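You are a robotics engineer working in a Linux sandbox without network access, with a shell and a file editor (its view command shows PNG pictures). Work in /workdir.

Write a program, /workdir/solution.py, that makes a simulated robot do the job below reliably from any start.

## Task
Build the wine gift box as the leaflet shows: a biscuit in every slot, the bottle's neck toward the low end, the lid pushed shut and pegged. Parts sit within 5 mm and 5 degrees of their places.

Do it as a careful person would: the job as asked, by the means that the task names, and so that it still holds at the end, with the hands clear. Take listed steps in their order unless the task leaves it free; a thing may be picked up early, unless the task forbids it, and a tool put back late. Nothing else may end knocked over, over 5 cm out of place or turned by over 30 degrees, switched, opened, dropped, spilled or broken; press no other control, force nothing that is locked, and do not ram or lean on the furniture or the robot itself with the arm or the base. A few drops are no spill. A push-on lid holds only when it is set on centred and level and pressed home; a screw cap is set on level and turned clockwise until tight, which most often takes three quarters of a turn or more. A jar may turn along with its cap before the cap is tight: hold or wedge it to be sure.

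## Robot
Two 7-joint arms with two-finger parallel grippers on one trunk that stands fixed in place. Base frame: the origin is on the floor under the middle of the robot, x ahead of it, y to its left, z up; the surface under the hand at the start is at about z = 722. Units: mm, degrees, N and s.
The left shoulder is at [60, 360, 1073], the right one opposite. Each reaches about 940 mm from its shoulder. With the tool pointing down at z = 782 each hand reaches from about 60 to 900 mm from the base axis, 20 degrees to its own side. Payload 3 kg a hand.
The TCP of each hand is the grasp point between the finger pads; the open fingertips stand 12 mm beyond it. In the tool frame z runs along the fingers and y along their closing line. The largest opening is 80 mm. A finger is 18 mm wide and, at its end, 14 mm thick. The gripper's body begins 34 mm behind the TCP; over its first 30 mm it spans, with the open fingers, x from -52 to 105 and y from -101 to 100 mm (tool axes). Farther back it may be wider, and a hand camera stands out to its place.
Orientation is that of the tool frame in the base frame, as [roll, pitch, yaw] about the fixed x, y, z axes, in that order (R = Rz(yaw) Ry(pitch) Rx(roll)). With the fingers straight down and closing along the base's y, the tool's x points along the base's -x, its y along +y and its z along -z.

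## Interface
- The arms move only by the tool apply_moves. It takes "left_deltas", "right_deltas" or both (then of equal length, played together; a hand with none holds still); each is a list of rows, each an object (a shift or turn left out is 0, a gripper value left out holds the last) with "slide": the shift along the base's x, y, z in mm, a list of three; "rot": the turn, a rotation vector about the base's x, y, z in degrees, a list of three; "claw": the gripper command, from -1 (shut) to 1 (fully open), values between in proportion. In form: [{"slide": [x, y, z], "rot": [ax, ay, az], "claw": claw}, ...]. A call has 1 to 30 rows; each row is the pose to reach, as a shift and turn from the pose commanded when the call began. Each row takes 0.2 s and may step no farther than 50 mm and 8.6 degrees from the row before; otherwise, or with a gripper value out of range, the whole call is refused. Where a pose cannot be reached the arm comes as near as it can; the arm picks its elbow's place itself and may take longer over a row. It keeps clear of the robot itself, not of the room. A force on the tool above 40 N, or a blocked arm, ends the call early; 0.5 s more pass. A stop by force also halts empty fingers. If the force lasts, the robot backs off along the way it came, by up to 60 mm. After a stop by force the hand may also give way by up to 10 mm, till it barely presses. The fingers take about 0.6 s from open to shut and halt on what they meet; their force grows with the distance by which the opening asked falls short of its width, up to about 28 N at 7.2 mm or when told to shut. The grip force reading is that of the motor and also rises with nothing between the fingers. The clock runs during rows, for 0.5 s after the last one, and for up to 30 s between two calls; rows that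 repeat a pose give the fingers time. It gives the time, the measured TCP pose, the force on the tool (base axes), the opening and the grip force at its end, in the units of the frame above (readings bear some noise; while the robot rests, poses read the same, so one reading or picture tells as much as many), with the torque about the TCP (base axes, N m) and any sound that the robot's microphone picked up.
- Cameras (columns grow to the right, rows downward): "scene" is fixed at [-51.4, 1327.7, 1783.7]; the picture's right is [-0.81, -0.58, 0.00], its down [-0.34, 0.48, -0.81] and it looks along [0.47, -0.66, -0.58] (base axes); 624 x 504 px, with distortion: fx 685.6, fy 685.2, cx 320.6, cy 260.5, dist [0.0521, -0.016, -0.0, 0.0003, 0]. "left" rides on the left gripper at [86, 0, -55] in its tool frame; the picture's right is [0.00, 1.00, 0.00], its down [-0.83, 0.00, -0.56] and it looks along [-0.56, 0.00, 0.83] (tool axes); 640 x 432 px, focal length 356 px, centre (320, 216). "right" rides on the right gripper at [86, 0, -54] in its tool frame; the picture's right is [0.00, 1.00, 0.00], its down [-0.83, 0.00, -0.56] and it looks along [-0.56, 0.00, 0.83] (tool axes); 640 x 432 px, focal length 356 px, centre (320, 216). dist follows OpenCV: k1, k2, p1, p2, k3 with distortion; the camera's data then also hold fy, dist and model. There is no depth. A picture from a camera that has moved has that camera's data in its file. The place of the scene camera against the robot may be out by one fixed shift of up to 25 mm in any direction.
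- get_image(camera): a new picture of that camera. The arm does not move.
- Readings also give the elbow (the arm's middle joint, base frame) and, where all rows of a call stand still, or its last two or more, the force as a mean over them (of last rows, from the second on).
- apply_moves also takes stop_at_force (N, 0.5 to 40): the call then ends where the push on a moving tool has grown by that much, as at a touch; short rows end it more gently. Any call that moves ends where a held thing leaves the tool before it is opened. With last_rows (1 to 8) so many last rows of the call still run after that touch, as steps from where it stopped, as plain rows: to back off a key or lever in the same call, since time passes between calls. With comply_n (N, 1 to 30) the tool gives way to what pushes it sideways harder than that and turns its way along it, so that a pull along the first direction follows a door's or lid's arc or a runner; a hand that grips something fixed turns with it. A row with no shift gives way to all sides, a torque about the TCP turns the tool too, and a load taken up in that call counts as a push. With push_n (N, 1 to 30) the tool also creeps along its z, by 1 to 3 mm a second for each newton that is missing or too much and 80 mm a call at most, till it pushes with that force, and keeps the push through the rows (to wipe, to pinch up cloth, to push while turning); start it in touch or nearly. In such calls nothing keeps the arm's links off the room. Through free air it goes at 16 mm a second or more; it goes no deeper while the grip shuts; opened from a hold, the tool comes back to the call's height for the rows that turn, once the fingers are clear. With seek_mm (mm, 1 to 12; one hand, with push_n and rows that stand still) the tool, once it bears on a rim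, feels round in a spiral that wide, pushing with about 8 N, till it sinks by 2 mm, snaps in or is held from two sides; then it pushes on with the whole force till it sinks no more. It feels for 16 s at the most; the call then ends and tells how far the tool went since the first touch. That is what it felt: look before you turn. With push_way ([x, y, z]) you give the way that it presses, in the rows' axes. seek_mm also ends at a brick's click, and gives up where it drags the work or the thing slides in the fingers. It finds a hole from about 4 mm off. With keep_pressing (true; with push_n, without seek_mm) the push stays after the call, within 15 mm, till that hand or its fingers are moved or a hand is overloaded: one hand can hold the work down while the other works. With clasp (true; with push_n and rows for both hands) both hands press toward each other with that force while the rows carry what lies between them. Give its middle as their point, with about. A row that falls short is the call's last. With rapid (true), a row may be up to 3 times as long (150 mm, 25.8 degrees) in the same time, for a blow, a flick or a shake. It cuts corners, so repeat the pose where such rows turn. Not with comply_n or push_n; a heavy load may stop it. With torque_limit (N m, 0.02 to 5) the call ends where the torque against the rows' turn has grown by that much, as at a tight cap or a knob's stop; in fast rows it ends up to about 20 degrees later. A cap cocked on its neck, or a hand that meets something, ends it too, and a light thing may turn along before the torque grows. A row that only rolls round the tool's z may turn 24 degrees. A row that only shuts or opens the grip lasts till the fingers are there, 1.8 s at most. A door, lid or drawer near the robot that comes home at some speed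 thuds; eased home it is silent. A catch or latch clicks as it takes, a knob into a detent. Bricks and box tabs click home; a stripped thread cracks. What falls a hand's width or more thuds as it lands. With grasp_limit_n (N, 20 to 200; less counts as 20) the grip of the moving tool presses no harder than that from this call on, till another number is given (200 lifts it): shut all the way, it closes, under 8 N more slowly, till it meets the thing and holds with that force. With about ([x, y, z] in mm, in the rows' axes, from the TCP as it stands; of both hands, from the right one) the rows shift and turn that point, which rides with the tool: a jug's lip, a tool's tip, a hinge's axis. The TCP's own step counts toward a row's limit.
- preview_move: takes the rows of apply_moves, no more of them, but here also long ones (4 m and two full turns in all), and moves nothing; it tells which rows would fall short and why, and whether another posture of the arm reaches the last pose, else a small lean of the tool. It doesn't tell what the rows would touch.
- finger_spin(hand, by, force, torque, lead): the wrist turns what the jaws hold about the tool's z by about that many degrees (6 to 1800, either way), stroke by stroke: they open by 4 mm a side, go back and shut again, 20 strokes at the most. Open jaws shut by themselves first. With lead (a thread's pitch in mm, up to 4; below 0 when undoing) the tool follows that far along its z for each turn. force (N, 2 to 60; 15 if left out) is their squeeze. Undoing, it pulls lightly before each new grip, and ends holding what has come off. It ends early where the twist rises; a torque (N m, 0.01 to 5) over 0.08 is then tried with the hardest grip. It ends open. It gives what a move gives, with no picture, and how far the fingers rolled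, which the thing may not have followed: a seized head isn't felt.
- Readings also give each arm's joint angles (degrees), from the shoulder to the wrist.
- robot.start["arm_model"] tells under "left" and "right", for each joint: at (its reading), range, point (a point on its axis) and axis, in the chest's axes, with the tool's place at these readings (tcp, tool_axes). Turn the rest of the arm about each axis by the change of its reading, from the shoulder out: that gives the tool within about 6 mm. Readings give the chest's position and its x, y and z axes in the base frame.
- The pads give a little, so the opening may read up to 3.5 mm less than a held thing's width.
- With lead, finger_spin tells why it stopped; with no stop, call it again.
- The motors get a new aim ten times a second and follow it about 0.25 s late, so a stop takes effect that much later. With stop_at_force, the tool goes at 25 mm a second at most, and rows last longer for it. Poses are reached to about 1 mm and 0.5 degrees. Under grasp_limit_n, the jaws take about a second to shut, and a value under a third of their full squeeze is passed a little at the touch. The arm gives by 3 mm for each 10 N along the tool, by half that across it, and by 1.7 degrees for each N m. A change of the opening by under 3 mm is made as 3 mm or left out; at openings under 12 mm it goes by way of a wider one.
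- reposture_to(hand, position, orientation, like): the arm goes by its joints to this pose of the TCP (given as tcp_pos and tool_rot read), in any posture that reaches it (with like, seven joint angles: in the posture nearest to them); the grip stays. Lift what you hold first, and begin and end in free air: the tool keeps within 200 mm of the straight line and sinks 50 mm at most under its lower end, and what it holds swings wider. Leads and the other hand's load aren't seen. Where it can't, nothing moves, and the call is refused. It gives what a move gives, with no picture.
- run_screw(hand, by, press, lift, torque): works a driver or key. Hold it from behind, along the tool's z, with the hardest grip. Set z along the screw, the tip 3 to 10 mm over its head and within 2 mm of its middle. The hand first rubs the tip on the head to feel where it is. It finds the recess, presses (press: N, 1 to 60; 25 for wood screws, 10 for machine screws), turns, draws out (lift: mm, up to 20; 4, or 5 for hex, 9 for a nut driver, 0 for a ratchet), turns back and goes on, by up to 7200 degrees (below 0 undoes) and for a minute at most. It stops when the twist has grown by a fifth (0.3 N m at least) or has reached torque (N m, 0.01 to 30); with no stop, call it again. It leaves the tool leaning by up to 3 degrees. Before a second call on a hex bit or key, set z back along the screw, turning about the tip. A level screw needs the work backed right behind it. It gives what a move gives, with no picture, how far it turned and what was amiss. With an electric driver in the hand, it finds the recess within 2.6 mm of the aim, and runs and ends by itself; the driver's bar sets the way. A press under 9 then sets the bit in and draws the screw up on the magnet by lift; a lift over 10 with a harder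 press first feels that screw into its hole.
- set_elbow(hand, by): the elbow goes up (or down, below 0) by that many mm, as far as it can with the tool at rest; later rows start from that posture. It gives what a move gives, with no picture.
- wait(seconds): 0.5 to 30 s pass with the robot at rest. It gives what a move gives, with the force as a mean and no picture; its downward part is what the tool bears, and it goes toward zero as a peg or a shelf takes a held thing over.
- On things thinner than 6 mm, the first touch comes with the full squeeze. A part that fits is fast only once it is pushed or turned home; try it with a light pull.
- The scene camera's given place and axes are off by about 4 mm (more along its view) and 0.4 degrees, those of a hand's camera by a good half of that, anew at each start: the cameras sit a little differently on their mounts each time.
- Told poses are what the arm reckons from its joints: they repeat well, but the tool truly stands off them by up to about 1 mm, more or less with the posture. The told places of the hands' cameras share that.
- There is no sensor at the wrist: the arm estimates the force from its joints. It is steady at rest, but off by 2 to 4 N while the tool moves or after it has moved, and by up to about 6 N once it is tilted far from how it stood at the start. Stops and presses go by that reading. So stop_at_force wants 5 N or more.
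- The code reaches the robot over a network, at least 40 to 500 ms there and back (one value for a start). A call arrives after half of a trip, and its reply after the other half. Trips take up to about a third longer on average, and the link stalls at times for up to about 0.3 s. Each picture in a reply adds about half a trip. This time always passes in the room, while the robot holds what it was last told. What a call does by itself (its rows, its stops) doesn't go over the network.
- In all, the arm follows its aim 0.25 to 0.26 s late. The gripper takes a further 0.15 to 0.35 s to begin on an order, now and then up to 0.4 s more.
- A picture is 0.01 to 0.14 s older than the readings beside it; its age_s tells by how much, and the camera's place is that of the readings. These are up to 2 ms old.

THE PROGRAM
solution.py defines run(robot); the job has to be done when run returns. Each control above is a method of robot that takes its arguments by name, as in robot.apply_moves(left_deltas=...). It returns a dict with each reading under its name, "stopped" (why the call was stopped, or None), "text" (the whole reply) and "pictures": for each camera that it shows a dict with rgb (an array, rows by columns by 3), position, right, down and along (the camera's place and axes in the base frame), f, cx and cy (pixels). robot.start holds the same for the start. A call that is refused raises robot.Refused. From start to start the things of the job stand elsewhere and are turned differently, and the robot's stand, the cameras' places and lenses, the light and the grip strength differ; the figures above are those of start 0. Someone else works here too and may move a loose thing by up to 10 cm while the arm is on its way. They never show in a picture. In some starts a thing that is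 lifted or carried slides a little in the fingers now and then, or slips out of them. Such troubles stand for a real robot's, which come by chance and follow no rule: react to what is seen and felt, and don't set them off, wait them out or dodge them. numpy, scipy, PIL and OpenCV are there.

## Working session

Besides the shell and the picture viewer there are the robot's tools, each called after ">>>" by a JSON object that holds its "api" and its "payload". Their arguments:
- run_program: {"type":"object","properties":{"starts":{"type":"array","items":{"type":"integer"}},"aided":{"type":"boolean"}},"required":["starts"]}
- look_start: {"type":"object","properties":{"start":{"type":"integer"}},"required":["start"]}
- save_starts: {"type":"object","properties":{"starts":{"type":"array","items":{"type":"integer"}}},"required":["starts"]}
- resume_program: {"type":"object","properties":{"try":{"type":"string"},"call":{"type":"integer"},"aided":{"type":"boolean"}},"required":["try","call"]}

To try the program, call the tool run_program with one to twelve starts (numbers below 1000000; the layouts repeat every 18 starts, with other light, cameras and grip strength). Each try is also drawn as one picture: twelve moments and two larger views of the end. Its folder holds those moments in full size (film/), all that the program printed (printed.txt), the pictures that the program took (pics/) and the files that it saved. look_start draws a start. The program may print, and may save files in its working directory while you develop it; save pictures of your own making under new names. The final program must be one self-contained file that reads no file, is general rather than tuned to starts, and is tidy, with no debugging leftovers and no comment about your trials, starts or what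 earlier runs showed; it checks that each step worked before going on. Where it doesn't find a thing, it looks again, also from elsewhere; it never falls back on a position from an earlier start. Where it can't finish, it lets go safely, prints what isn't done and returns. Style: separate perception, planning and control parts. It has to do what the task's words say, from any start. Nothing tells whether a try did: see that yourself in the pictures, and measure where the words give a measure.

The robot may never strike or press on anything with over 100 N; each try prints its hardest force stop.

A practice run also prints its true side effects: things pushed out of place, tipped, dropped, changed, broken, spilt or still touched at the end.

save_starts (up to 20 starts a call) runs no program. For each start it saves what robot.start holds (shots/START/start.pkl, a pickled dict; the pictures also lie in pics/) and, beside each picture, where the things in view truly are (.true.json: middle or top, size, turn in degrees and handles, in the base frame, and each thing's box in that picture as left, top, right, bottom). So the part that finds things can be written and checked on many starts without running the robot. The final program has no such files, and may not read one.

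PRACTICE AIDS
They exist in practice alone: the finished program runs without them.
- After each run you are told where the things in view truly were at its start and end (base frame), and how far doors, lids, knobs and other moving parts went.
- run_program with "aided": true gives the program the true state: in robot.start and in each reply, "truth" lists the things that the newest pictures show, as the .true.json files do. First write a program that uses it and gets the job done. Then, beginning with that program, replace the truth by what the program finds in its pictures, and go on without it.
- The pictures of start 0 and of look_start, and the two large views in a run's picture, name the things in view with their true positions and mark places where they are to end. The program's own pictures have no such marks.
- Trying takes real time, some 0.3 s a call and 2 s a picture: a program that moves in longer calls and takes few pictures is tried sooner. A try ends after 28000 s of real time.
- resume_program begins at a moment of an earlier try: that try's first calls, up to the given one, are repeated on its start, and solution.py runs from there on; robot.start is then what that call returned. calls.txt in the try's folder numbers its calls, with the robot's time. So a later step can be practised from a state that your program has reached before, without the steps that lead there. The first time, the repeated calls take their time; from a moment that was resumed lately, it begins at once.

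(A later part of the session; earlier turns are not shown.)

```bash
cd /workdir && ls && wc -l src/*.py && cat src/a_geometry.py src/b_shapes.py
```

```text
dev
old
pics
runs
shots
solution.py
src
start0
   79 src/a_geometry.py
  242 src/b_shapes.py
  291 src/c_vision.py
  193 src/d_plan.py
  121 src/e_hand.py
  158 src/f_eyes.py
  273 src/g_job.py
 1357 total
"""Builds the wine gift box: bottom, biscuits, sides, ends, yokes, bottle, lid and peg."""
from dataclasses import dataclass
from itertools import islice, product

import cv2
import numpy as np
from scipy.ndimage import gaussian_filter, gaussian_filter1d, maximum_filter, maximum_filter1d, uniform_filter1d
from scipy.optimize import least_squares
from scipy.spatial.transform import Rotation

# ======================================================================================
# Geometry: poses are 4 x 4 matrices, in mm and degrees
# ======================================================================================

X, Y, Z = np.eye(3)
inv = np.linalg.inv
norm = np.linalg.norm


def pose(x=0.0, y=0.0, z=0.0, roll=0.0, pitch=0.0, yaw=0.0):
    frame = np.eye(4)
    frame[:3, :3] = Rotation.from_euler("xyz", [roll, pitch, yaw], degrees=True).as_matrix()
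    frame[:3, 3] = x, y, z
    return frame


def nudge(step):
    """The pose for a shift and a rotation vector."""
    frame = np.eye(4)
    frame[:3, :3] = Rotation.from_rotvec(np.array(step[3:], float), degrees=True).as_matrix()
    frame[:3, 3] = step[:3]
    return frame


def offset(origin, frame):
    """Shift and rotation vector that lead from one pose to another, in the first one's axes."""
    step = inv(origin) @ frame
    return np.r_[step[:3, 3], Rotation.from_matrix(step[:3, :3]).as_rotvec(degrees=True)]


def difference(start, goal):
    """Shift and rotation vector that lead from one pose to another, in the base's axes."""
    turn = Rotation.from_matrix(goal[:3, :3] @ start[:3, :3].T)
    return np.r_[goal[:3, 3] - start[:3, 3], turn.as_rotvec(degrees=True)]


def moved(frame, step):
    """A pose after a shift, and a turn if one is given, in the base's axes."""
    frame = frame.copy()
    frame[:3, 3] += step[:3]
    if len(step) > 3:
        frame[:3, :3] = nudge(step)[:3, :3] @ frame[:3, :3]
    return frame


def at_height(frame, z):
    return moved(frame, Z * (z - frame[2, 3]))


def place(frame, points):
    return np.asarray(points, float) @ frame[:3, :3].T + frame[:3, 3]


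def unit(vectors):
    return vectors / (norm(vectors, axis=-1, keepdims=True) + 1e-12)


def heading(frame):
    return float(np.degrees(np.arctan2(frame[1, 0], frame[0, 0])))


def levelled(frame):
    return pose(*frame[:3, 3], yaw=heading(frame))


def wrapped(angle):
    return (angle + 180.0) % 360.0 - 180.0


# ======================================================================================
# Perception: what the kit's parts look like
# ======================================================================================

BRIGHT, DARK, EITHER = 1, -1, 0


class Shape:
    """A part's visible edges, cut into short pieces, and the blocks that it fills.

    An edge row holds start, end, the normal of its face, the way into that face,
    and whether the face looks brighter or darker than what lies beside it.
    """

    def __init__(self, piece=9.0):
        self.piece = piece
        self.edges = np.zeros((0, 13))
        self.blocks = []
        self.rods = []

    def block(self, x, y, z):
        self.blocks.append((np.eye(4), *np.array([sorted(x), sorted(y), sorted(z)], float).T))

    def rod(self, start, end, radius, tone=EITHER):
        self.rods.append((np.array(start, float), np.array(end, float), radius, tone))

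    def pieces(self, start, end, normal, inward, tone):
        count = max(1, round(norm(np.subtract(end, start)) / self.piece))
        cuts = np.linspace(start, end, count + 1)
        return np.c_[cuts[:-1], cuts[1:], np.tile(np.r_[normal, inward, tone], (count, 1))]

    def line(self, start, end, normal, inward, tone):
        self.edges = np.r_[self.edges, self.pieces(start, end, normal, inward, tone)]

    def face(self, corners, normal, tone=EITHER):
        """The rim of a flat face."""
        corners = np.array(corners, float)
        following = np.roll(corners, -1, axis=0)
        sense = np.sign(np.cross(corners, following).sum(0) @ normal)
        for start, end in zip(corners, following):
            self.line(start, end, normal, sense * unit(np.cross(normal, end - start)), tone)

    def top(self, x, y, z, tone):
        self.face([(x[0], y[0], z), (x[1], y[0], z), (x[1], y[1], z), (x[0], y[1], z)], Z, tone)

    def disc(self, x, y, z, radius, tone):
        angles = np.radians(np.arange(0, 360, 30))
        self.face([(x + radius * np.cos(a), y + radius * np.sin(a), z) for a in angles], Z, tone)

    def broad_faces(self, half_profile, half_thickness):
        """Both faces of an upright plate whose profile is mirrored in x."""
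        profile = [*half_profile, *((-x, z) for x, z in reversed(half_profile) if x)]
        for way in (-1, 1):
            self.face([(x, way * half_thickness, z) for x, z in profile], way * Y)

    def narrow_faces(self, x, y, z):
        """The upright edges of a plate's two narrow faces."""
        for way in (-1, 1):
            for edge, inward in ((y[0], Y), (y[1], -Y)):
                self.line((way * x, edge, z[0]), (way * x, edge, z[1]), way * X, inward, EITHER)

    def edges_from(self, eye):
        """All edges, with the outlines that the round parts have from this point."""
        edges = [self.edges]
        for start, end, radius, tone in self.rods:
            axis = unit(end - start)
            toward = eye - start - axis * ((eye - start) @ axis)
            cosine = min(radius / (norm(toward) + 1e-9), 1.0)
            for way in (-1, 1):
                out = cosine * unit(toward) + way * np.sqrt(1 - cosine ** 2) * np.cross(axis, unit(toward))
                edges.append(self.pieces(start + radius * out, end + radius * out, unit(toward), -out, tone))
        return np.concatenate(edges)

    def hull(self, spacing=8.0):
        """Points all over the blocks' surfaces."""
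        points = []
        for _, low, high in self.blocks:
            axes = [np.linspace(a, b, int(np.ceil((b - a) / spacing)) + 1) for a, b in zip(low, high)]
            grid = np.stack(np.meshgrid(*axes), -1).reshape(-1, 3)
            points.append(grid[((grid == low) | (grid == high)).any(1)])
        return np.concatenate(points)


class Group:
    """Several posed shapes taken as one, in the frame of a given origin."""

    def __init__(self, bodies, origin):
        self.members = [(shape, inv(origin) @ frame) for shape, frame in bodies]
        self.blocks = [(frame @ own, low, high) for shape, frame in self.members for own, low, high in shape.blocks]

    def edges_from(self, eye):
        rows = []
        for shape, frame in self.members:
            edges, turn = shape.edges_from(place(inv(frame), eye)), frame[:3, :3].T
            rows.append(np.c_[place(frame, edges[:, :3]), place(frame, edges[:, 3:6]),
                              edges[:, 6:9] @ turn, edges[:, 9:12] @ turn, edges[:, 12]])
        return np.concatenate(rows)


def span(half, middle=0.0):
    return middle - half, middle + half


# The box's frame lies in the middle of the bottom's top face, with x toward the low end.
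BOARD_THICKNESS, BOTTOM_THICKNESS, RACK_HEIGHT = 12.0, 18.0, 16.0
SIDE_Y, SIDE_SLOT_X, END_X, YOKE_X = 53.5, 85.0, 135.5, 72.0
RIM_Z, EAR_Z, GROOVE_Z, BISCUIT_Z = 90.0, 14.7, (74.8, 82.0), 11.5
PIN_LENGTH, PEG_LENGTH, PEG_HOLE = 15.0, 33.0, (-50.0, -100.0)


def board_shape():
    shape = Shape(piece=16.0)
    shape.top(span(160), span(400), 0, DARK)
    shape.block(span(160), span(400), (-BOARD_THICKNESS, 0))
    shape.top(span(38, -50), span(130, 5), RACK_HEIGHT, DARK)
    shape.disc(*PEG_HOLE, RACK_HEIGHT, 3.5, DARK)
    shape.block(span(38, -50), span(130, 5), (0, RACK_HEIGHT))
    return shape


def bottom_shape():
    shape = Shape()
    shape.top(span(143), span(61), 0, BRIGHT)
    shape.block(span(143), span(61), (-BOTTOM_THICKNESS, 0))
    for way in (-1, 1):
        shape.top(span(2.25, way * END_X), span(31.5), 0, DARK)
        for y in (-SIDE_Y, SIDE_Y):
            shape.top(span(31.5, way * SIDE_SLOT_X), span(2.25, y), 0, DARK)
    return shape


def biscuit_shape():
    shape = Shape()
    xs = np.linspace(-24, 24, 9)
    rim = np.c_[xs, np.zeros(9), np.sqrt(39.84 ** 2 - xs ** 2) - 28.34]
    for start, end in zip(rim, rim[1:]):
        normal = unit(np.cross(end - start, Y))
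        for way in (-1, 1):
            shape.line(start + 2 * way * Y, end + 2 * way * Y, normal, -way * Y, EITHER)
    for length, height in ((24, 3.4), (14, 8.9), (4, 11.3)):
        shape.block(span(length), span(2), span(height))
    return shape


def side_shape():
    """The trim is on the -y face."""
    shape = Shape()
    grooves = [(x + dx, y, RIM_Z) for x in (YOKE_X, -YOKE_X) for dx, y in ((5, 7.5), (5, 3.5), (-5, 3.5), (-5, 7.5))]
    shape.face([(-143, -7.5, RIM_Z), (143, -7.5, RIM_Z), (143, 7.5, RIM_Z), *grooves, (-143, 7.5, RIM_Z)], Z, BRIGHT)
    for way in (-1, 1):
        shape.line((way * 143, 7.5, 0), (way * 143, 7.5, GROOVE_Z[0]), Y, -way * X, EITHER)
        shape.line((way * 143, -7.5, 0), (way * 143, -7.5, RIM_Z), way * X, Y, BRIGHT)
        shape.line((way * 143, -10, 0), (way * 143, -10, RIM_Z), -Y, -way * X, DARK)
        shape.line((way * 131, -10, 12), (way * 131, -10, 78), -Y, way * X, DARK)
    for z, inward in ((12, -Z), (78, Z)):
        shape.line((-131, -10, z), (131, -10, z), -Y, inward, DARK)
    shape.line((-143, 7.5, GROOVE_Z[1]), (143, 7.5, GROOVE_Z[1]), Y, Z, BRIGHT)
    shape.block(span(143), (-7.5, 3.5), (0, RIM_Z))
    shape.block(span(143), (-10, -7.5), (78, RIM_Z))
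    for x in ((-143, -77), (-67, 67), (77, 143)):
        shape.block(x, (3.5, 7.5), (0, RIM_Z))
    return shape


def end_shape(height, holed):
    shape = Shape(piece=7.0)
    shape.top(span(45.5), span(7.5), height, BRIGHT)
    shape.broad_faces([(45.5, 0), (45.5, height)], 7.5)
    shape.narrow_faces(45.5, span(7.5), (0, height))
    shape.block(span(45.5), span(7.5), (0, height))
    if holed:
        shape.disc(0, 0, height, 3.75, DARK)
    return shape


def yoke_shape(height, horn, radius, floor):
    shape = Shape(piece=6.0)
    cradle = [(radius * np.sin(a), floor + radius * (1 - np.cos(a))) for a in np.radians([75, 60, 45, 30, 15, 0])]
    shape.broad_faces([(0, 0), (45.2, 0), (45.2, EAR_Z), (49.2, EAR_Z), (49.2, height), (horn, height), *cradle], 4.5)
    shape.narrow_faces(49.2, span(4.4), (EAR_Z + 2, height))
    for way in (-1, 1):
        shape.top((way * horn, way * 49.2), span(4.4), height, EITHER)
        shape.block((way * horn, way * 49.2), span(4.4), (EAR_Z, height))
    shape.block(span(45.2), span(4.4), (0, floor))
    return shape


def bottle_shape():
    """The neck points along x."""
    shape = Shape(piece=12.0)
    shape.rod((-115, 0, 0), (22, 0, 0), 28.5)
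    shape.rod((64, 0, 0), (118, 0, 0), 13.2)
    ring = np.array([(0, np.sin(a), np.cos(a)) for a in np.radians(np.arange(-60, 61, 15))])
    for x, radius, inward, tone in ((-82, 28.5, X, BRIGHT), (-11, 28.5, -X, BRIGHT), (82, 13.2, X, EITHER)):
        for start, end in zip(ring, ring[1:]):
            shape.line(x * X + radius * start, x * X + radius * end, unit(start + end), inward, tone)
    for width, height in ((20, 20), (27, 8), (8, 27)):
        shape.block((-120, 30), span(width), span(height))
    shape.block((30, 120), span(9), span(9))
    return shape


def lid_shape():
    shape = Shape(piece=10.0)
    shape.top(span(135), span(49.5), 6, BRIGHT)
    shape.disc(127.5, 0, 6, 4, DARK)
    shape.top(span(34, 45), span(8), 22, DARK)
    shape.block(span(135), span(49.5), (0, 6))
    shape.block(span(35, 45), span(9), (6, 22))
    return shape


def peg_shape():
    shape = Shape(piece=4.0)
    shape.rod((0, 0, PIN_LENGTH + 1), (0, 0, PEG_LENGTH - 3), 7.9)
    shape.rod((0, 0, 2), (0, 0, PIN_LENGTH - 1), 2.75)
    shape.disc(0, 0, PEG_LENGTH, 6.2, EITHER)
    shape.block(span(5.5), span(5.5), (PIN_LENGTH, PEG_LENGTH))
    shape.block(span(1.9), span(1.9), (0, PIN_LENGTH))
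    return shape


def hand_shape(gap, margin=0.0):
    """Fingers, body, camera and wrist in the tool's frame."""
    shape = Shape()
    for way in (-1, 1):
        for z, thickness in (((-9, 12 + margin), 14.5), ((-17, -9), 21), ((-34, -17), 26.5)):
            shape.block(span(9 + margin), (way * (gap / 2 - margin / 2), way * (gap / 2 + thickness + margin)), z)
    shape.block(span(23), span(101), (-70, -32))
    shape.block(span(32), span(101), (-115, -70))
    shape.block((-53, -23), span(18), (-85, -32))
    shape.block((55, 106), span(19), (-100, -32))
    shape.block(span(60), span(60), (-200, -115))
    return shape


BOARD, BOTTOM, BISCUIT, SIDE = board_shape(), bottom_shape(), biscuit_shape(), side_shape()
TALL_END, LOW_END = end_shape(RIM_Z, False), end_shape(74, True)
BODY_YOKE, NECK_YOKE = yoke_shape(39.5, 31.7, 30, 11.6), yoke_shape(54.5, 17.8, 15.3, 27.5)
BOTTLE, LID, PEG = bottle_shape(), lid_shape(), peg_shape()
```

```bash
cd /workdir && cat src/d_plan.py src/e_hand.py
```

```text
# ======================================================================================
# Planning: the kit, where each part belongs, and how a hand gets there
# ======================================================================================

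TABLE_Z = 722.0
DOWN = pose(roll=180, yaw=180)
WRIST_YAWS = (-190.0, 100.0)
LEANS = (0, -12, 12, -25, 25, -33, 33)


def tool_pose(x=0.0, y=0.0, z=0.0, yaw=0.0, lean=0.0):
    """Fingers down; at yaw 0 the camera is on the robot's side, and a positive lean raises it."""
    return pose(x, y, z, pitch=lean, yaw=yaw) @ DOWN


def tool_yaw(tool):
    """The tool's yaw, counted round the middle of the wrist's range."""
    return wrapped(heading(tool @ DOWN) - np.mean(WRIST_YAWS)) + np.mean(WRIST_YAWS)


def leaned(grip, lean):
    """A grip turned about the pads, with the fingertips no lower than before."""
    rise = 5 * np.cos(np.radians(lean)) + 9 * abs(np.sin(np.radians(lean))) - 5
    return moved(grip @ pose(z=7, pitch=lean) @ pose(z=-7), rise * Z)


def viewpoint(mount, target, bearing, elevation, distance):
    """The tool's pose from which its camera looks along the bearing and down at a point."""
    tool = tool_pose(yaw=bearing, lean=elevation - 61)
    sight = pose(pitch=elevation, yaw=bearing)[:3, 0]
    return moved(tool, target - distance * sight - (tool @ mount)[:3, 3])


def headroom(points, bodies, margin):
    """How high the points are over the table and over all that stands under them, or within the margin of that."""
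    room = points[:, 2].min() - TABLE_Z
    for shape, frame in bodies:
        local = place(inv(frame), points)
        for _, low, high in shape.blocks:
            over = ((local[:, :2] > low[:2] - margin) & (local[:, :2] < high[:2] + margin)).all(1)
            if over.any():
                room = min(room, local[over, 2].min() - high[2])
    return room


def crossing(start, goal):
    """Poses from one to the other that keep the wrist within its range."""
    if abs(tool_yaw(goal) - tool_yaw(start)) < 150:
        return [start, goal]
    return [start, tool_pose(*(start[:3, 3] + goal[:3, 3]) / 2, (tool_yaw(start) + tool_yaw(goal)) / 2), goal]


def route(hull, start, goal, bodies, clearance=14.0):
    """Poses that lead up, across and down, so that the hull, given in the tool's frame, passes over all bodies."""
    across = crossing(at_height(start, 0), at_height(goal, 0))
    height = 0.0
    for first, last in zip(across, across[1:]):
        step = difference(first, last)
        for share in np.linspace(0, 1, 2 + int(norm(step[:3]) / 16 + norm(step[3:]) / 5)):
            height = max(height, clearance - headroom(place(moved(first, share * step), hull), bodies, 10.0))
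    path = [start, *crossing(*(at_height(end, max(height, end[2, 3])) for end in (start, goal))), goal]
    return [frame for last, frame in zip(path, path[1:]) if norm(difference(last, frame)) > 0.01] or [goal]


@dataclass(eq=False)
class Place:
    """Where a part is put. It meets a rim or slot at each gate, a height over its final one."""
    base: "Part"
    frame: np.ndarray
    gates: tuple = ()
    release: float = 0.0        # the height at which the hand can go no deeper and lets go
    watched: bool = False       # by the other hand's camera, too


@dataclass(eq=False)
class Part:
    name: str
    shape: Shape
    home: np.ndarray            # its holder, in the board's frame
    seat: Place = None
    grip: np.ndarray = None     # the tool's pose, in the part's frame
    width: float = 0.0          # between the fingers
    turns: tuple = (0,)         # the turns about z that leave it the same
    frame: np.ndarray = None    # where it is thought to be
    seated: bool = False

    @property
    def opening(self):
        return min(self.width + (14 if self.width < 12 else 22), 80)

    @property
    def letting_go(self):
        return self.width + (10 if self.width < 40 else 2.5)

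    def alike(self, frame, other):
        """The pose that the part could as well be said to have, and that is turned least from the other."""
        return min((frame @ pose(yaw=turn) for turn in self.turns), key=lambda f: norm(offset(other, f)[3:]))


class Kit:
    def __init__(self):
        both = (0, 180)
        self.board = Part("board", BOARD, pose())
        self.bottom = box = Part("bottom", BOTTOM, pose(75, 0, BOTTOM_THICKNESS, yaw=-90), turns=both)
        slots = [pose(SIDE_SLOT_X, SIDE_Y, yaw=180), pose(END_X, yaw=90), pose(SIDE_SLOT_X, -SIDE_Y),
                 pose(-SIDE_SLOT_X, SIDE_Y, yaw=180), pose(-END_X, yaw=90), pose(-SIDE_SLOT_X, -SIDE_Y, yaw=180)]
        self.biscuits = [Part(f"biscuit {k + 1}", BISCUIT, pose(-50, 34 * k - 55, 15.5), Place(box, slot, (BISCUIT_Z,)),
                              tool_pose(z=14), 4, both) for k, slot in enumerate(slots)]
        self.sides = [Part(name, SIDE, pose(0, home), Place(box, seat, (BISCUIT_Z,), watched=True),
                           tool_pose(0, -1.25, 80), 17.5)
                      for name, home, seat in (("far side", 250.3, pose(0, SIDE_Y, yaw=180)),
                                               ("near side", 195.3, pose(0, -SIDE_Y)))]
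        self.ends = [Part(name, shape, pose(75 * way, 308), Place(box, pose(END_X * way, yaw=90), (RIM_Z, BISCUIT_Z), 0, True),
                          tool_pose(z=height), 15, both)
                     for name, shape, way, height in (("tall end", TALL_END, -1, 84), ("low end", LOW_END, 1, 68))]
        self.yokes = [Part(name, shape, pose(75 * way, 365),
                           Place(box, pose(YOKE_X * way, yaw=90), (RIM_Z, RIM_Z - EAR_Z), 59.5 - height, True),
                           tool_pose(x, 0, height), 9, both)
                      for name, shape, way, x, height in (("body yoke", BODY_YOKE, -1, -33, 41),
                                                          ("neck yoke", NECK_YOKE, 1, -28, 57))]
        self.bottle = Part("bottle", BOTTLE, pose(0, -215, 35), Place(box, pose(z=40.4), (78,), 34, True),
                           tool_pose(-42, 0, 8), 57)
        self.lid = Part("lid", LID, pose(0, -335, 14), Place(box, pose(7.7, 0, GROOVE_Z[0])), tool_pose(66, 0, 21), 18)
        self.peg = Part("peg", PEG, pose(*PEG_HOLE, RACK_HEIGHT - PIN_LENGTH),
                        Place(box, pose(END_X, 0, GROOVE_Z[0] + 6 - PIN_LENGTH, yaw=90), (PIN_LENGTH,), watched=True),
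                        tool_pose(z=31), 15.8, (0, -30, 30, -60, 60, -90, 90, -120, -150, 180))
        self.peg_holder = Place(self.board, self.peg.home, (PIN_LENGTH,))
        self.parking = [Place(self.board, pose(-45, y, -BOARD_THICKNESS)) for y in (480, 550)]
        self.order = [*self.biscuits, *self.sides, *self.ends, *self.yokes, self.bottle, self.lid, self.peg]
        self.parts = [self.board, self.bottom, *self.order]

    def as_delivered(self):
        """The board with all parts in their holders, as one shape."""
        return Group([(part.shape, part.home) for part in self.parts if part is not self.peg], np.eye(4))

    def lay_out(self, board):
        for part in self.parts[:-1]:
            part.frame = board @ part.home

    def joined(self, base):
        """A part and all that is seated on it."""
        return [base] + [part for part in self.order if part.seated and part.seat.base is base]

    def relocate(self, base, frame):
        change = frame @ inv(base.frame)
        for part in self.joined(base):
            part.frame = change @ part.frame

    def bodies(self, *without):
        return [(part.shape, part.frame) for part in self.parts if part not in without and part.frame is not None]

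    def walls(self, x, z):
        """The points of the far and the near side's inner faces at this place along the box, in the box's frame."""
        return [place(inv(self.bottom.frame) @ side.frame, (x * side.seat.frame[0, 0], 7.5, z)) for side in self.sides]

    def target(self, part, where, rise=0.0):
        """The part's pose at a height over its place; between the sides it is centred on them as they stand."""
        frame = moved(where.frame, rise * Z)
        if where is part.seat and part in (*self.ends, *self.yokes):
            far, near = self.walls(frame[0, 3], np.clip(rise + EAR_Z, 0, RIM_Z))
            frame[1, 3] = (far[1] + near[1]) / 2
            if part in self.yokes:
                frame = pose((far[0] + near[0]) / 2, *frame[1:3, 3], yaw=np.degrees(np.arctan2(*(far - near)[1::-1])))
        return where.base.frame @ frame

    def grips(self, part, where, bodies):
        """All pairs of a grip and a turn at the place with which the hand touches nothing else, the best first."""
        taking, leaving = hand_shape(part.opening).hull(), hand_shape(part.letting_go).hull()
        goal = where.base.frame @ moved(where.frame, where.release * Z)

        def clear(tool, hull):
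            return WRIST_YAWS[0] < tool_yaw(tool) < WRIST_YAWS[1] and headroom(place(tool, hull), bodies, 1.5) > 0.8

        for lean in LEANS:
            for turn, flip in product(part.turns, (0, 180) if len(part.turns) == 1 else (0,)):
                grip = pose(yaw=turn) @ leaned(part.grip @ pose(yaw=flip), lean)
                if clear(part.frame @ grip, taking):
                    for spin in part.turns:
                        if clear(goal @ pose(yaw=spin - turn) @ grip, leaving):
                            yield grip, spin - turn

    def peg_in_the_way(self):
        """Whether the peg stands so near the bottom that it hinders the work or is shut in by the finished box."""
        peg, box = self.peg, self.bottom.frame
        built = [(side.shape, moved(box @ side.seat.frame, self.pull())) for side in self.sides]
        beside = np.abs(place(inv(box), peg.frame[:3, 3])[:2]) - (143, 61)
        return beside.max() < 50 or not any(self.grips(peg, peg.seat, [(BOARD, self.board.frame), *built]))

    def pull(self):
        """The shift that brings the bottom up to the biscuit rack, where the arm reaches all its slots."""
        return self.board.frame[:3, 0] * (52.5 - place(inv(self.board.frame), self.bottom.frame[:3, 3])[0])


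# ======================================================================================
# Control: one hand
# ======================================================================================

ROW_TIME, ROWS_PER_CALL = 0.2, 30
LAG_NOISE = np.array([0.8, 0.8, 1.2, 0.2, 0.2, 0.2])


class Trouble(Exception):
    """A step did not go as planned."""


class Blocked(Trouble):
    """The hand met something, or could not reach its goal."""


class Dropped(Trouble):
    """The held part left the fingers."""


class Hand:
    """Moves one hand. Its pose, tool, is the commanded one, which is steadier than the readings."""

    def __init__(self, robot, name):
        self.robot, self.name = robot, name
        self.reading = robot.start
        self.tool = self.measured
        self.mount = inv(self.tool) @ camera_pose(robot.start["pictures"][name])
        self.load = None            # the part in the fingers
        self.hold = np.eye(4)       # its pose in the tool's frame

    @property
    def measured(self):
        return pose(*self.reading[self.name + "_tcp_pos"], *self.reading[self.name + "_tool_rot"])

    @property
    def gap(self):
        return self.reading[self.name + "_finger_gap"]

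    def hull(self, gap=0.0):
        """Points on the hand and on its load, in the tool's frame."""
        points = hand_shape(max(gap, self.gap)).hull()
        return np.r_[points, place(self.hold, self.load.shape.hull())] if self.load else points

    def rows(self, frames):
        steps = [difference(self.tool, frame) for frame in frames]
        return [{"slide": step[:3].tolist(), "rot": step[3:].tolist()} for step in steps]

    def reaches(self, goals):
        """Whether the arm can follow these poses, with a little to spare."""
        rows = self.rows([moved(goal, 4 * X) for goal in goals])
        return "fall short" not in self.robot.preview_move(**{self.name + "_deltas": rows})["text"]

    def play(self, frames, gap=None, **options):
        """Runs one call through these poses; returns whether the hand got to the last."""
        rows = self.rows(frames)
        if gap is not None:
            rows[0]["claw"] = float(np.clip(gap / 40 - 1, -1, 1))
        self.reading = self.robot.apply_moves(**{self.name + "_deltas": rows}, **options)
        stopped, step = self.reading["stopped"], difference(self.tool, frames[-1])
        arrived = not stopped and norm(difference(frames[-1], self.measured)[:3]) < 8
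        if arrived:
            self.tool = frames[-1]
        elif stopped and "row's line" in stopped and norm(step[3:]) < 0.5:
            way = unit(step[:3])
            self.tool = moved(self.tool, way * (difference(self.tool, self.measured)[:3] @ way))
        else:
            self.tool = self.measured
        trace(self, rows, options)  #D
        if self.load:
            part = self.load
            part.frame = self.tool @ self.hold
            if self.gap < 0.4 * part.width or self.gap < part.width - 6:
                self.load = None
                raise Dropped(f"the {part.name} slipped out of the fingers")
        return arrived

    def follow(self, goals, speed=200.0, turn=40.0, rest=0, gap=None, **options):
        """Moves through the poses on straight lines; returns whether the hand got to the last."""
        path = [self.tool]
        for goal in goals:
            start = path[-1]
            step = difference(start, goal)
            count = int(np.ceil(max(norm(step[:3]) / speed, norm(step[3:]) / turn, 1e-3) / ROW_TIME))
            paces = np.r_[0.3, 0.7, np.ones(count - 2), 0.7, 0.3] if count > 2 else np.ones(count)
            path += [moved(start, share * step) for share in np.cumsum(paces) / paces.sum()]
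        path += path[-1:] * rest
        return all(self.play(path[first:first + ROWS_PER_CALL], gap if first == 1 else None, **options)
                   for first in range(1, len(path), ROWS_PER_CALL))

    def move(self, *goals, **options):
        """Moves through free air."""
        if not self.follow(goals, **options):
            raise Blocked(f"the {self.name} hand was stopped: {self.reading['stopped'] or 'out of reach'}")
        lag = difference(self.tool, self.measured)
        self.tool = moved(self.tool, lag - np.clip(lag, -LAG_NOISE, LAG_NOISE))
        if self.load:
            self.load.frame = self.tool @ self.hold

    def feel(self, shift, speed, force):
        """Moves slowly till the force is met; returns how far the hand stays short."""
        goal = moved(self.tool, shift)
        self.follow([goal], speed=speed, stop_at_force=force)
        return difference(self.measured, goal)[:3] @ unit(shift)

    def open(self, gap):
        self.load = None
        self.play([self.tool], gap)

    def close_on(self, part):
        """Shuts the fingers; returns whether they hold something as wide as the part."""
        self.play([self.tool], 0.0)
        self.play([self.tool] * 2)
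        if -3.6 <= self.gap - part.width <= 1.5 and self.gap > 0.45 * part.width:
            self.load, self.hold = part, inv(self.tool) @ part.frame
        return self.load is part

    def picture(self):
        return self.robot.get_image(camera=self.name)["pictures"][self.name]
```

```bash
cd /workdir && cat src/f_eyes.py src/g_job.py
```

```text
# ======================================================================================
# Control: both arms, and looking with their cameras
# ======================================================================================

SHOULDERS = {"left": np.array([60.0, 360.0, 1073.0]), "right": np.array([60.0, -360.0, 1073.0])}
RESTS = {"left": tool_pose(480, 420, 1000), "right": tool_pose(480, -300, 1000, yaw=30)}
OVERVIEWS = [tool_pose(640, y, 1030, lean=12) for y in (450, 30, 240, -200, 680)]
CALIBRATION_VIEWS = [(0, 70, 230), (0, 56, 170), (0, 35, 200), (45, 60, 190), (85, 60, 190), (85, 80, 200),
                     (-45, 60, 190), (-90, 40, 200), (-90, 65, 190), (-150, 75, 220)]


class Arms:
    """Moves the hands over the kit and keeps what is known of the kit up to date."""

    def __init__(self, robot):
        self.left, self.right = Hand(robot, "left"), Hand(robot, "right")
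        self.kit = Kit()

    def path(self, hand, start, goal, gap=0.0):
        return route(hand.hull(gap), start, goal, self.kit.bodies(hand.load))

    def travel(self, hand, goal, gap=None):
        pace = dict(speed=130, turn=25) if hand.load and hand.load.width > 17 else {}
        hand.move(*self.path(hand, hand.tool, goal, gap or 0.0), gap=gap, rest=2, **pace)

    def retire(self, hand):
        if norm(difference(hand.tool, RESTS[hand.name])) > 10:
            self.travel(hand, RESTS[hand.name])

    def face(self, hand, target, bearing, elevation, distance):
        """Turns a camera on a point; returns whether the arm reaches so far."""
        goal = viewpoint(hand.mount, target, bearing, elevation, distance)
        goal = moved(goal, Z * max(0, 15 - headroom(place(goal, hand.hull(80)), self.kit.bodies(), 10)))
        if not (WRIST_YAWS[0] < tool_yaw(goal) < WRIST_YAWS[1] and hand.reaches(self.path(hand, hand.tool, goal))):
            return False
        self.travel(hand, goal, gap=80)
        return True

    def look(self, hand):
        picture = hand.picture()
        keep(self, hand, picture)  #D
        hands = [(hand_shape(each.gap, margin=2), each.tool) for each in (self.left, self.right)]
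        return View(picture, hand.tool, hand.mount, hands)

    def look_round(self, target, distance):
        """Pictures of a point by the left camera, from one side after another."""
        bearing = np.degrees(np.arctan2(*(target - SHOULDERS["left"])[1::-1]))
        for turn, elevations in ((0, (65, 45)), (50, (60, 45)), (-50, (60, 45)), (90, (75,)), (-90, (75,))):
            if any(self.face(self.left, target, bearing + turn, elevation, distance) for elevation in elevations):
                yield self.look(self.left)

    def survey(self):
        """Finds the board, the bottom and the peg, and calibrates the left camera on the bottom."""
        kit, hand = self.kit, self.left
        self.retire(self.right)
        views, delivered = [], kit.as_delivered()
        for goal in OVERVIEWS:
            hand.move(at_height(hand.tool, max(hand.tool[2, 3], 1000)), goal, rest=2)
            views.append(self.look(hand))
            if len(views) > 1:
                guesses = candidates(views, delivered, (650, 150, TABLE_Z + BOARD_THICKNESS), 400, 5, 2)
                fit = best_fit(views, delivered, guesses, (10, 10, 10, 0, 0, 2))
                show("kit", fit)  #D
                if fit.good(0.45, 200):
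                    break
        else:
            raise Trouble("the parts board was not found")
        kit.lay_out(fit.frame)
        if not self.refit(kit.bottom, views, (8, 8, 6, 0, 0, 3)):
            self.find(kit.bottom)
        views += self.calibrate()
        for view in views:
            view.mount = hand.mount
        bottom = kit.bottom.frame
        kit.lay_out(fit_shape(views, delivered, fit.frame, (10, 10, 10, 0, 0, 1)).frame)
        kit.bottom.frame = bottom
        log("board", v6(kit.board.frame), "bottom", v6(bottom), "mount", v6(hand.mount))  #D
        self.find_peg(views)

    def calibrate(self):
        bottom, hand = self.kit.bottom, self.left
        middle = bottom.frame[:3, 3] - 20 * X
        views = [self.look(hand) for angles in CALIBRATION_VIEWS if self.face(hand, middle, *angles)]
        for spread in ((10, 10, 10, 0.6, 0.6, 2), (2, 2, 2, 0.3, 0.3, 0.5)):
            fits = [fit_shape([view], BOTTOM, bottom.frame, spread, self.kit.bodies(bottom)) for view in views]
            fits = [fit for fit in fits if fit.good(0.6, 30)]
            if len(fits) < 5:
                raise Trouble("the bottom was not seen well enough")
            hand.mount, bottom.frame = calibrate(hand.mount, fits)
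            for view in views:
                view.mount = hand.mount
        for fit in fits: show("cal", fit, bottom.frame)  #D
        return views

    def refit(self, part, views, spread):
        """Fits a part, with all that is seated on it, near where it is thought to be."""
        members = self.kit.joined(part)
        whole = Group([(member.shape, member.frame) for member in members], part.frame)
        fit = fit_shape(views, whole, part.frame, spread, self.kit.bodies(*members))
        show(part.name, fit, part.frame); truth(part.name.split()[-1] if part is not self.kit.biscuits else "")  #D
        if fit.good():
            self.kit.relocate(part, fit.frame)
        return fit.good()

    def register(self, view, base, spread):
        """Corrects a view's camera so that it sees the base where that is thought to be."""
        members = self.kit.joined(base)
        whole = Group([(member.shape, member.frame) for member in members], base.frame)
        fit = fit_shape([view], whole, base.frame, (spread, spread, spread, 0.6, 0.6, 0.6), self.kit.bodies(*members))
        show("register", fit, base.frame)  #D
        if fit.good(0.4, 25):
            view.mount = inv(view.tool) @ base.frame @ inv(fit.frame) @ view.camera
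        return fit.good(0.4, 25)

    def find(self, part):
        """Looks for a part that is not where it was thought to be."""
        kit = self.kit
        self.retire(self.right)
        if part is kit.peg:
            return self.find_peg([])
        members = kit.joined(part)
        whole = Group([(member.shape, member.frame) for member in members], part.frame)
        others, views = kit.bodies(*members), []
        for view in self.look_round(part.frame[:3, 3], 330):
            views.append(view)
            guesses = [guess for guess in candidates(views, whole, part.frame[:3, 3], 140, 2.5, 16)
                       if headroom(place(guess, part.shape.hull()), others, -1) > -13]
            fit = best_fit(views, whole, guesses, (5, 5, 4, 0, 0, 3), others)
            show("find " + part.name, fit)  #D
            if len(views) > 1 and fit.good(0.6, 16):
                return kit.relocate(part, part.alike(fit.frame, part.frame))
        raise Trouble(f"the {part.name} was not found")

    def find_peg(self, views):
        """Picks the peg out by its colour, and measures it from near by."""
        kit, hand, peg = self.kit, self.left, self.kit.peg
        height = kit.board.frame[2, 3]
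        for goal in [None, *OVERVIEWS] if views else OVERVIEWS:
            if goal is not None:
                self.travel(hand, goal, gap=80)
                views = [self.look(hand)]
            spots = [spot for view in views for spot in red_spots(view, height + 24)
                     if not view.hidden(spot[None], [(BOTTLE, kit.bottle.frame)])[0]]
            while spots:
                spot = max(spots, key=lambda one: sum(norm(one - other) < 20 for other in spots))
                middle = np.median([other for other in spots if norm(spot - other) < 20], axis=0)
                spots = [other for other in spots if norm(spot - other) >= 20]
                near = list(islice(self.look_round(middle, 170), 2))
                guesses = [pose(*seen[:2], z) for z in (height, TABLE_Z) for view in near
                           for seen in red_spots(view, z + 24) if norm(seen - middle) < 40]
                fit = best_fit(near, PEG, guesses, (5, 5, 4, 0, 0, 0), kit.bodies(peg))
                show("peg", fit); truth("peg")  #D
                if fit.good(0.55, 12):
                    peg.frame = fit.frame
                    return
        raise Trouble("the peg was not found")


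# ======================================================================================
# Control: the job
# ======================================================================================

HOVER, PAST_GATE = 5.0, 5.0
DODGES = ((0, 0), (0, 0), (0.7, 0.5), (-0.7, -0.5), (0.7, -0.5), (-0.7, 0.5))


class Job(Arms):
    def choose_grip(self, hand, part, where):
        """The best grip that is clear and in reach both here and at the part's place."""
        kit = self.kit
        for grip, turn in islice(kit.grips(part, where, kit.bodies(part)), 60):
            taking, leaving = part.frame @ grip, kit.target(part, where, where.release) @ pose(yaw=turn) @ grip
            above = [moved(frame, 100 * Z) for frame in (taking, leaving)]
            if hand.reaches([*crossing(hand.tool, above[0])[1:], taking, *crossing(*above), leaving]):
                return grip, turn
        raise Trouble(f"no way to take the {part.name}")

    def grasp(self, hand, part, grip):
        """Looks at the part from just above and shuts the fingers on it; returns whether they hold it."""
        for _ in range(3):
            guess = part.frame
            self.travel(hand, moved(guess @ grip, 35 * Z), gap=part.opening)
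            if not self.refit(part, [self.look(hand)], (5, 5, 1.5, 0, 0, 0 if part is self.kit.peg else 3)):
                return False
            if norm(offset(guess, part.frame)) < 3.5:
                break
        goal = part.frame @ grip
        hand.move(moved(goal, 16 * Z), speed=80)
        if hand.feel(-16 * Z, 25, 12) < 2 and hand.close_on(part):
            return True
        hand.open(part.opening)
        hand.move(moved(goal, 40 * Z), speed=60)
        return False

    def pick(self, hand, part, where):
        """Takes a part up; returns the turn with which it is to go into its place."""
        for _ in range(3):
            grip, turn = self.choose_grip(hand, part, where)
            log("grip", part.name, v6(part.frame @ grip @ DOWN), turn)  #D
            if self.grasp(hand, part, grip):
                part.seated = False
                hand.move(moved(hand.tool, 25 * Z), speed=50)
                return turn
            self.find(part)
        raise Trouble(f"the {part.name} could not be taken")

    def post_watch(self, target):
        """Points the right camera at the face of a part that the left hand holds over its place."""
        across = heading(self.left.tool @ DOWN)
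        bearing = min((wrapped(across + turn) for turn in (-90, 90)), key=lambda angle: abs(angle - 55))
        bearing += np.clip(55 - bearing, -12, 28)
        return any(self.face(self.right, target, bearing + turn, 24, distance)
                   for distance in (290, 340) for turn in (0, -15))

    def watch(self, part, where, watched):
        """Measures the place and the part in the left hand; returns the pictures."""
        hand, views = self.left, [self.look(self.left)]
        if not self.refit(where.base, views, (5, 5, 1.5, 0, 0, 2)):
            raise Trouble(f"the {where.base.name} is not where it was")
        if watched:
            view = self.look(self.right)
            if self.register(view, where.base, 9):
                self.right.mount = view.mount
                views.append(view)
        self.see_load(hand, views)
        return views

    def see_load(self, hand, views):
        """Measures how the part sits in the fingers, between whose pads it may slide and turn."""
        part, others = hand.load, self.kit.bodies(hand.load)
        spread = (4, 1.5, 4, 0.3, 4, 0.8) if len(views) > 1 else (1.5, 1.5, 1, 0.2, 0.5, 0.8)
        fit = fit_shape(views, part.shape, part.frame, spread, others, inv(hand.hold))
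        if len(views) > 1 and not fit.good(0.7):
            guesses = [hand.tool @ pose(pitch=pitch) @ hand.hold for pitch in (0, -8, 8, -16, 16)]
            wide = best_fit(views, part.shape, guesses, (12, 1.5, 12, 0.3, 5, 0.8), others, inv(hand.hold))
            fit = wide if wide.matched > 1.15 * fit.matched else fit
        log("   held", offset(hand.tool, fit.frame @ inv(hand.hold)), fit.doubt, f"{fit.matched:.0f}/{fit.visible}"); truth(part.name.split()[-1])  #D
        if fit.good(0.4):
            part.frame, hand.hold = fit.frame, inv(hand.tool) @ fit.frame

    def see_sides(self, views):
        for side in self.kit.sides:
            self.refit(side, views, (3, 1, 0.5, 1.5, 0.2, 0.5))

    def insert(self, part, where, turn):
        """Carries the part in the left hand to its place and lowers it in, past each rim or slot."""
        kit, hand = self.kit, self.left

        def tool_at(rise, dodge=(0, 0)):
            return kit.target(part, where, rise) @ pose(*dodge, yaw=turn) @ inv(hand.hold)

        def lower(rise, speed):
            return hand.feel(Z * (tool_at(rise)[2, 3] - hand.tool[2, 3]), speed, 8)

        self.travel(hand, tool_at(max(where.gates, default=0) + HOVER + 10))
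        watched = where.watched and self.post_watch(place(kit.target(part, where, where.gates[0]), 15 * Z))
        for gate in where.gates:
            for dodge in DODGES:
                for _ in range(3):
                    views = self.watch(part, where, watched)
                    if gate == RIM_Z:
                        self.see_sides(views)
                    goal = tool_at(gate + HOVER, dodge)
                    miss = difference(hand.tool, goal)
                    log("   miss", miss)  #D
                    hand.move(at_height(goal, max(goal[2, 3], hand.tool[2, 3])), speed=30, rest=1)
                    if miss[2] < -1.5:
                        lower(gate + HOVER, 25)
                    if norm(miss) < 3:
                        break
                before = hand.hold
                through = lower(gate - PAST_GATE, 12) < 2.5
                if through and watched:
                    self.watch(part, where, watched)
                    slip = offset(before, hand.hold)
                    through = norm(slip[:3]) < 1.8 and norm(slip[3:]) < 1.3
                if through:
                    break
                say("   caught", part.name, gate)  #D
                hand.move(at_height(hand.tool, tool_at(gate + HOVER + 3)[2, 3]), speed=30, rest=1)
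            else:
                raise Trouble(f"the {part.name} does not go in")
        short = lower(where.release or (-1.5 if where.gates else -3), 15)
        log("   short", short)  #D
        hand.open(part.letting_go)
        part.frame = kit.target(part, where) @ pose(yaw=turn)
        hand.move(moved(hand.tool, (50 + where.release) * Z), speed=70, gap=None, rest=2)
        return watched

    def sits_well(self, part, where, watched):
        """Looks whether a part that was let go is in its place."""
        views = [self.look(self.left)]
        self.refit(where.base, views, (5, 5, 1.5, 0, 0, 2))
        if watched:
            view = self.look(self.right)
            views += [view] * self.register(view, where.base, 5)
            self.retire(self.right)
        goal = part.alike(self.kit.target(part, where), part.frame)
        fit = fit_shape(views, part.shape, goal, (4, 3, 4, 2, 2, 2 * (part is not self.kit.peg)), self.kit.bodies(part))
        show("seated " + part.name, fit, goal); truth(part.name.split()[-1])  #D
        error = offset(goal, fit.frame)
        part.frame = goal
        return fit.good(0.4, 6) and norm(error[:3]) < 4 and norm(error[3:]) < 3.5

    def put(self, part, where):
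        watched = self.insert(part, where, self.pick(self.left, part, where))
        if not self.sits_well(part, where, watched):
            say("   not seated", part.name)  #D
        part.seated = where is part.seat

    def clear_the_way(self):
        """Puts the peg in its holder if it hinders, and sets the near side down where it leaves room for the hand."""
        kit = self.kit
        if kit.peg_in_the_way():
            self.put(kit.peg, kit.peg_holder)
        self.put(kit.sides[1], kit.parking[0])

    def pull_bottom(self):
        """Draws the loose bottom near with the open fingers behind its far edge."""
        kit, hand = self.kit, self.left
        for _ in range(3):
            if norm(kit.pull()) < 3:
                return
            hook = tool_pose(-12, 76, 3, 90, -15)
            self.travel(hand, moved(kit.bottom.frame @ hook, 40 * Z), gap=80)
            self.refit(kit.bottom, [self.look(hand)], (5, 5, 1.5, 0, 0, 2))
            pull = kit.pull()
            hand.move(moved(kit.bottom.frame @ hook, 15 * Z), speed=80)
            hand.feel(-15 * Z, 25, 12)
            hand.feel(pull + 6.5 * unit(pull), 20, 15)
            hand.move(moved(hand.tool, -5 * unit(pull)), moved(hand.tool, 50 * Z - 5 * unit(pull)), speed=80)
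            kit.relocate(kit.bottom, moved(kit.bottom.frame, pull))
            self.face(hand, kit.bottom.frame[:3, 3], 0, 60, 200)
            if not self.refit(kit.bottom, [self.look(hand)], (10, 10, 1.5, 0, 0, 4)):
                self.find(kit.bottom)

    def see_lid(self):
        """Measures the lid against the box from two sides; returns how far it is from shut, in the box's axes."""
        kit, hand, lid = self.kit, self.left, self.kit.lid
        along, views = heading(kit.bottom.frame), []
        for x, y, z, yaw, lean in ((55, 0, 140, 0, -10), (90, -50, 140, 90, -10))[::1 if self.odd else -1]:
            self.travel(hand, kit.bottom.frame @ tool_pose(x, y, z, yaw, lean), gap=80)
            view = self.look(hand)
            if not views:
                self.refit(kit.bottom, [view], (5, 5, 1.5, 0, 0, 2))
            views += [view] * self.register(view, kit.bottom, 3)
        self.odd = not self.odd
        self.see_sides(views)
        fit = fit_shape(views, LID, lid.frame, (5, 5, 5, 1, 1.5, 1.5), kit.bodies(lid), pose(-135, 0, 6))
        show("lid", fit, lid.frame); truth("lid")  #D
        if not fit.good():
            raise Trouble("the lid is not seen")
        lid.frame = fit.frame
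        log("   lid in box", offset(kit.target(lid, lid.seat), lid.frame))  #D
        return offset(kit.target(lid, lid.seat), lid.frame)

    def start_lid(self):
        """Takes the lid with the right hand and feeds it into the grooves from the low end."""
        kit, hand, lid = self.kit, self.right, self.kit.lid
        self.odd = True
        entry = 143 + 135 - lid.seat.frame[0, 3]
        self.retire(self.left)
        self.pick(hand, lid, Place(kit.bottom, lid.seat.frame @ pose(entry)))

        def tool_at(depth, dodge=(0, 0)):
            far, near = kit.walls(143, GROOVE_Z[0])
            return kit.target(lid, lid.seat) @ pose(entry - depth, (far[1] + near[1]) / 2 + dodge[0], 0.6 + dodge[1]) @ inv(hand.hold)

        self.travel(hand, tool_at(-14))
        for dodge in DODGES:
            for _ in range(3):
                self.see_lid()
                hand.hold = inv(hand.tool) @ lid.frame
                miss = difference(hand.tool, tool_at(-5, dodge))
                log("   miss", miss)  #D
                hand.move(tool_at(-5, dodge), speed=20, rest=1)
                if norm(miss) < 2.5:
                    break
            short = hand.feel(-12 * kit.bottom.frame[:3, 0], 10, 7)
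            depth = entry - self.see_lid()[0]
            log("   short", short, "depth", depth)  #D
            if short < 2.5 and depth > 5:
                break
            hand.move(tool_at(-7), speed=20, rest=1)
        else:
            raise Trouble("the lid does not go into its grooves")
        self.retire(self.left)
        hand.feel(-(118 - depth) * kit.bottom.frame[:3, 0], 25, 10)
        hand.open(lid.opening)
        hand.move(moved(hand.tool, 50 * Z), speed=70)
        self.retire(hand)

    def shut_lid(self):
        kit, hand, lid = self.kit, self.left, self.kit.lid
        for _ in range(4):
            out = self.see_lid()[0]
            if abs(out) < 1:
                lid.seated = True
                return
            for lean in (0, 12, 25):
                goal = levelled(lid.frame) @ leaned(tool_pose(22, 0, 21, 180), lean)
                if hand.reaches([*self.path(hand, hand.tool, goal)]):
                    break
            self.travel(hand, moved(goal, 20 * Z), gap=lid.opening)
            hand.feel(-20 * Z, 25, 12)
            if hand.close_on(lid):
                log("   short", hand.feel(-out * kit.bottom.frame[:3, 0], 25, 12))
            hand.open(lid.opening)
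            hand.move(moved(hand.tool, 40 * Z), speed=70)
        raise Trouble("the lid does not shut")

    def steps(self):
        kit = self.kit
        return [("survey", self.survey), ("clear", self.clear_the_way), ("pull", self.pull_bottom),
                *[(part.name, lambda part=part: self.put(part, part.seat)) for part in kit.order[:-2]],
                ("start_lid", self.start_lid), ("shut_lid", self.shut_lid), ("peg", lambda: self.put(kit.peg, kit.peg.seat)),
                ("end", lambda: self.retire(self.left))]


def run(robot):
    job = Job(robot)
    steps = job.steps()
    if RESUME:
        restore(job, RESUME["state"]); job.odd = True; steps = steps[[s[0].replace(" ", "_") for s in steps].index(RESUME["label"]) + 1:]
    try:
        for label, step in steps:
            step()
            checkpoint(job, label.replace(" ", "_"))
            if label.replace(" ", "_") == STOP: break
    except Trouble as trouble:
        say("trouble:", trouble)
```

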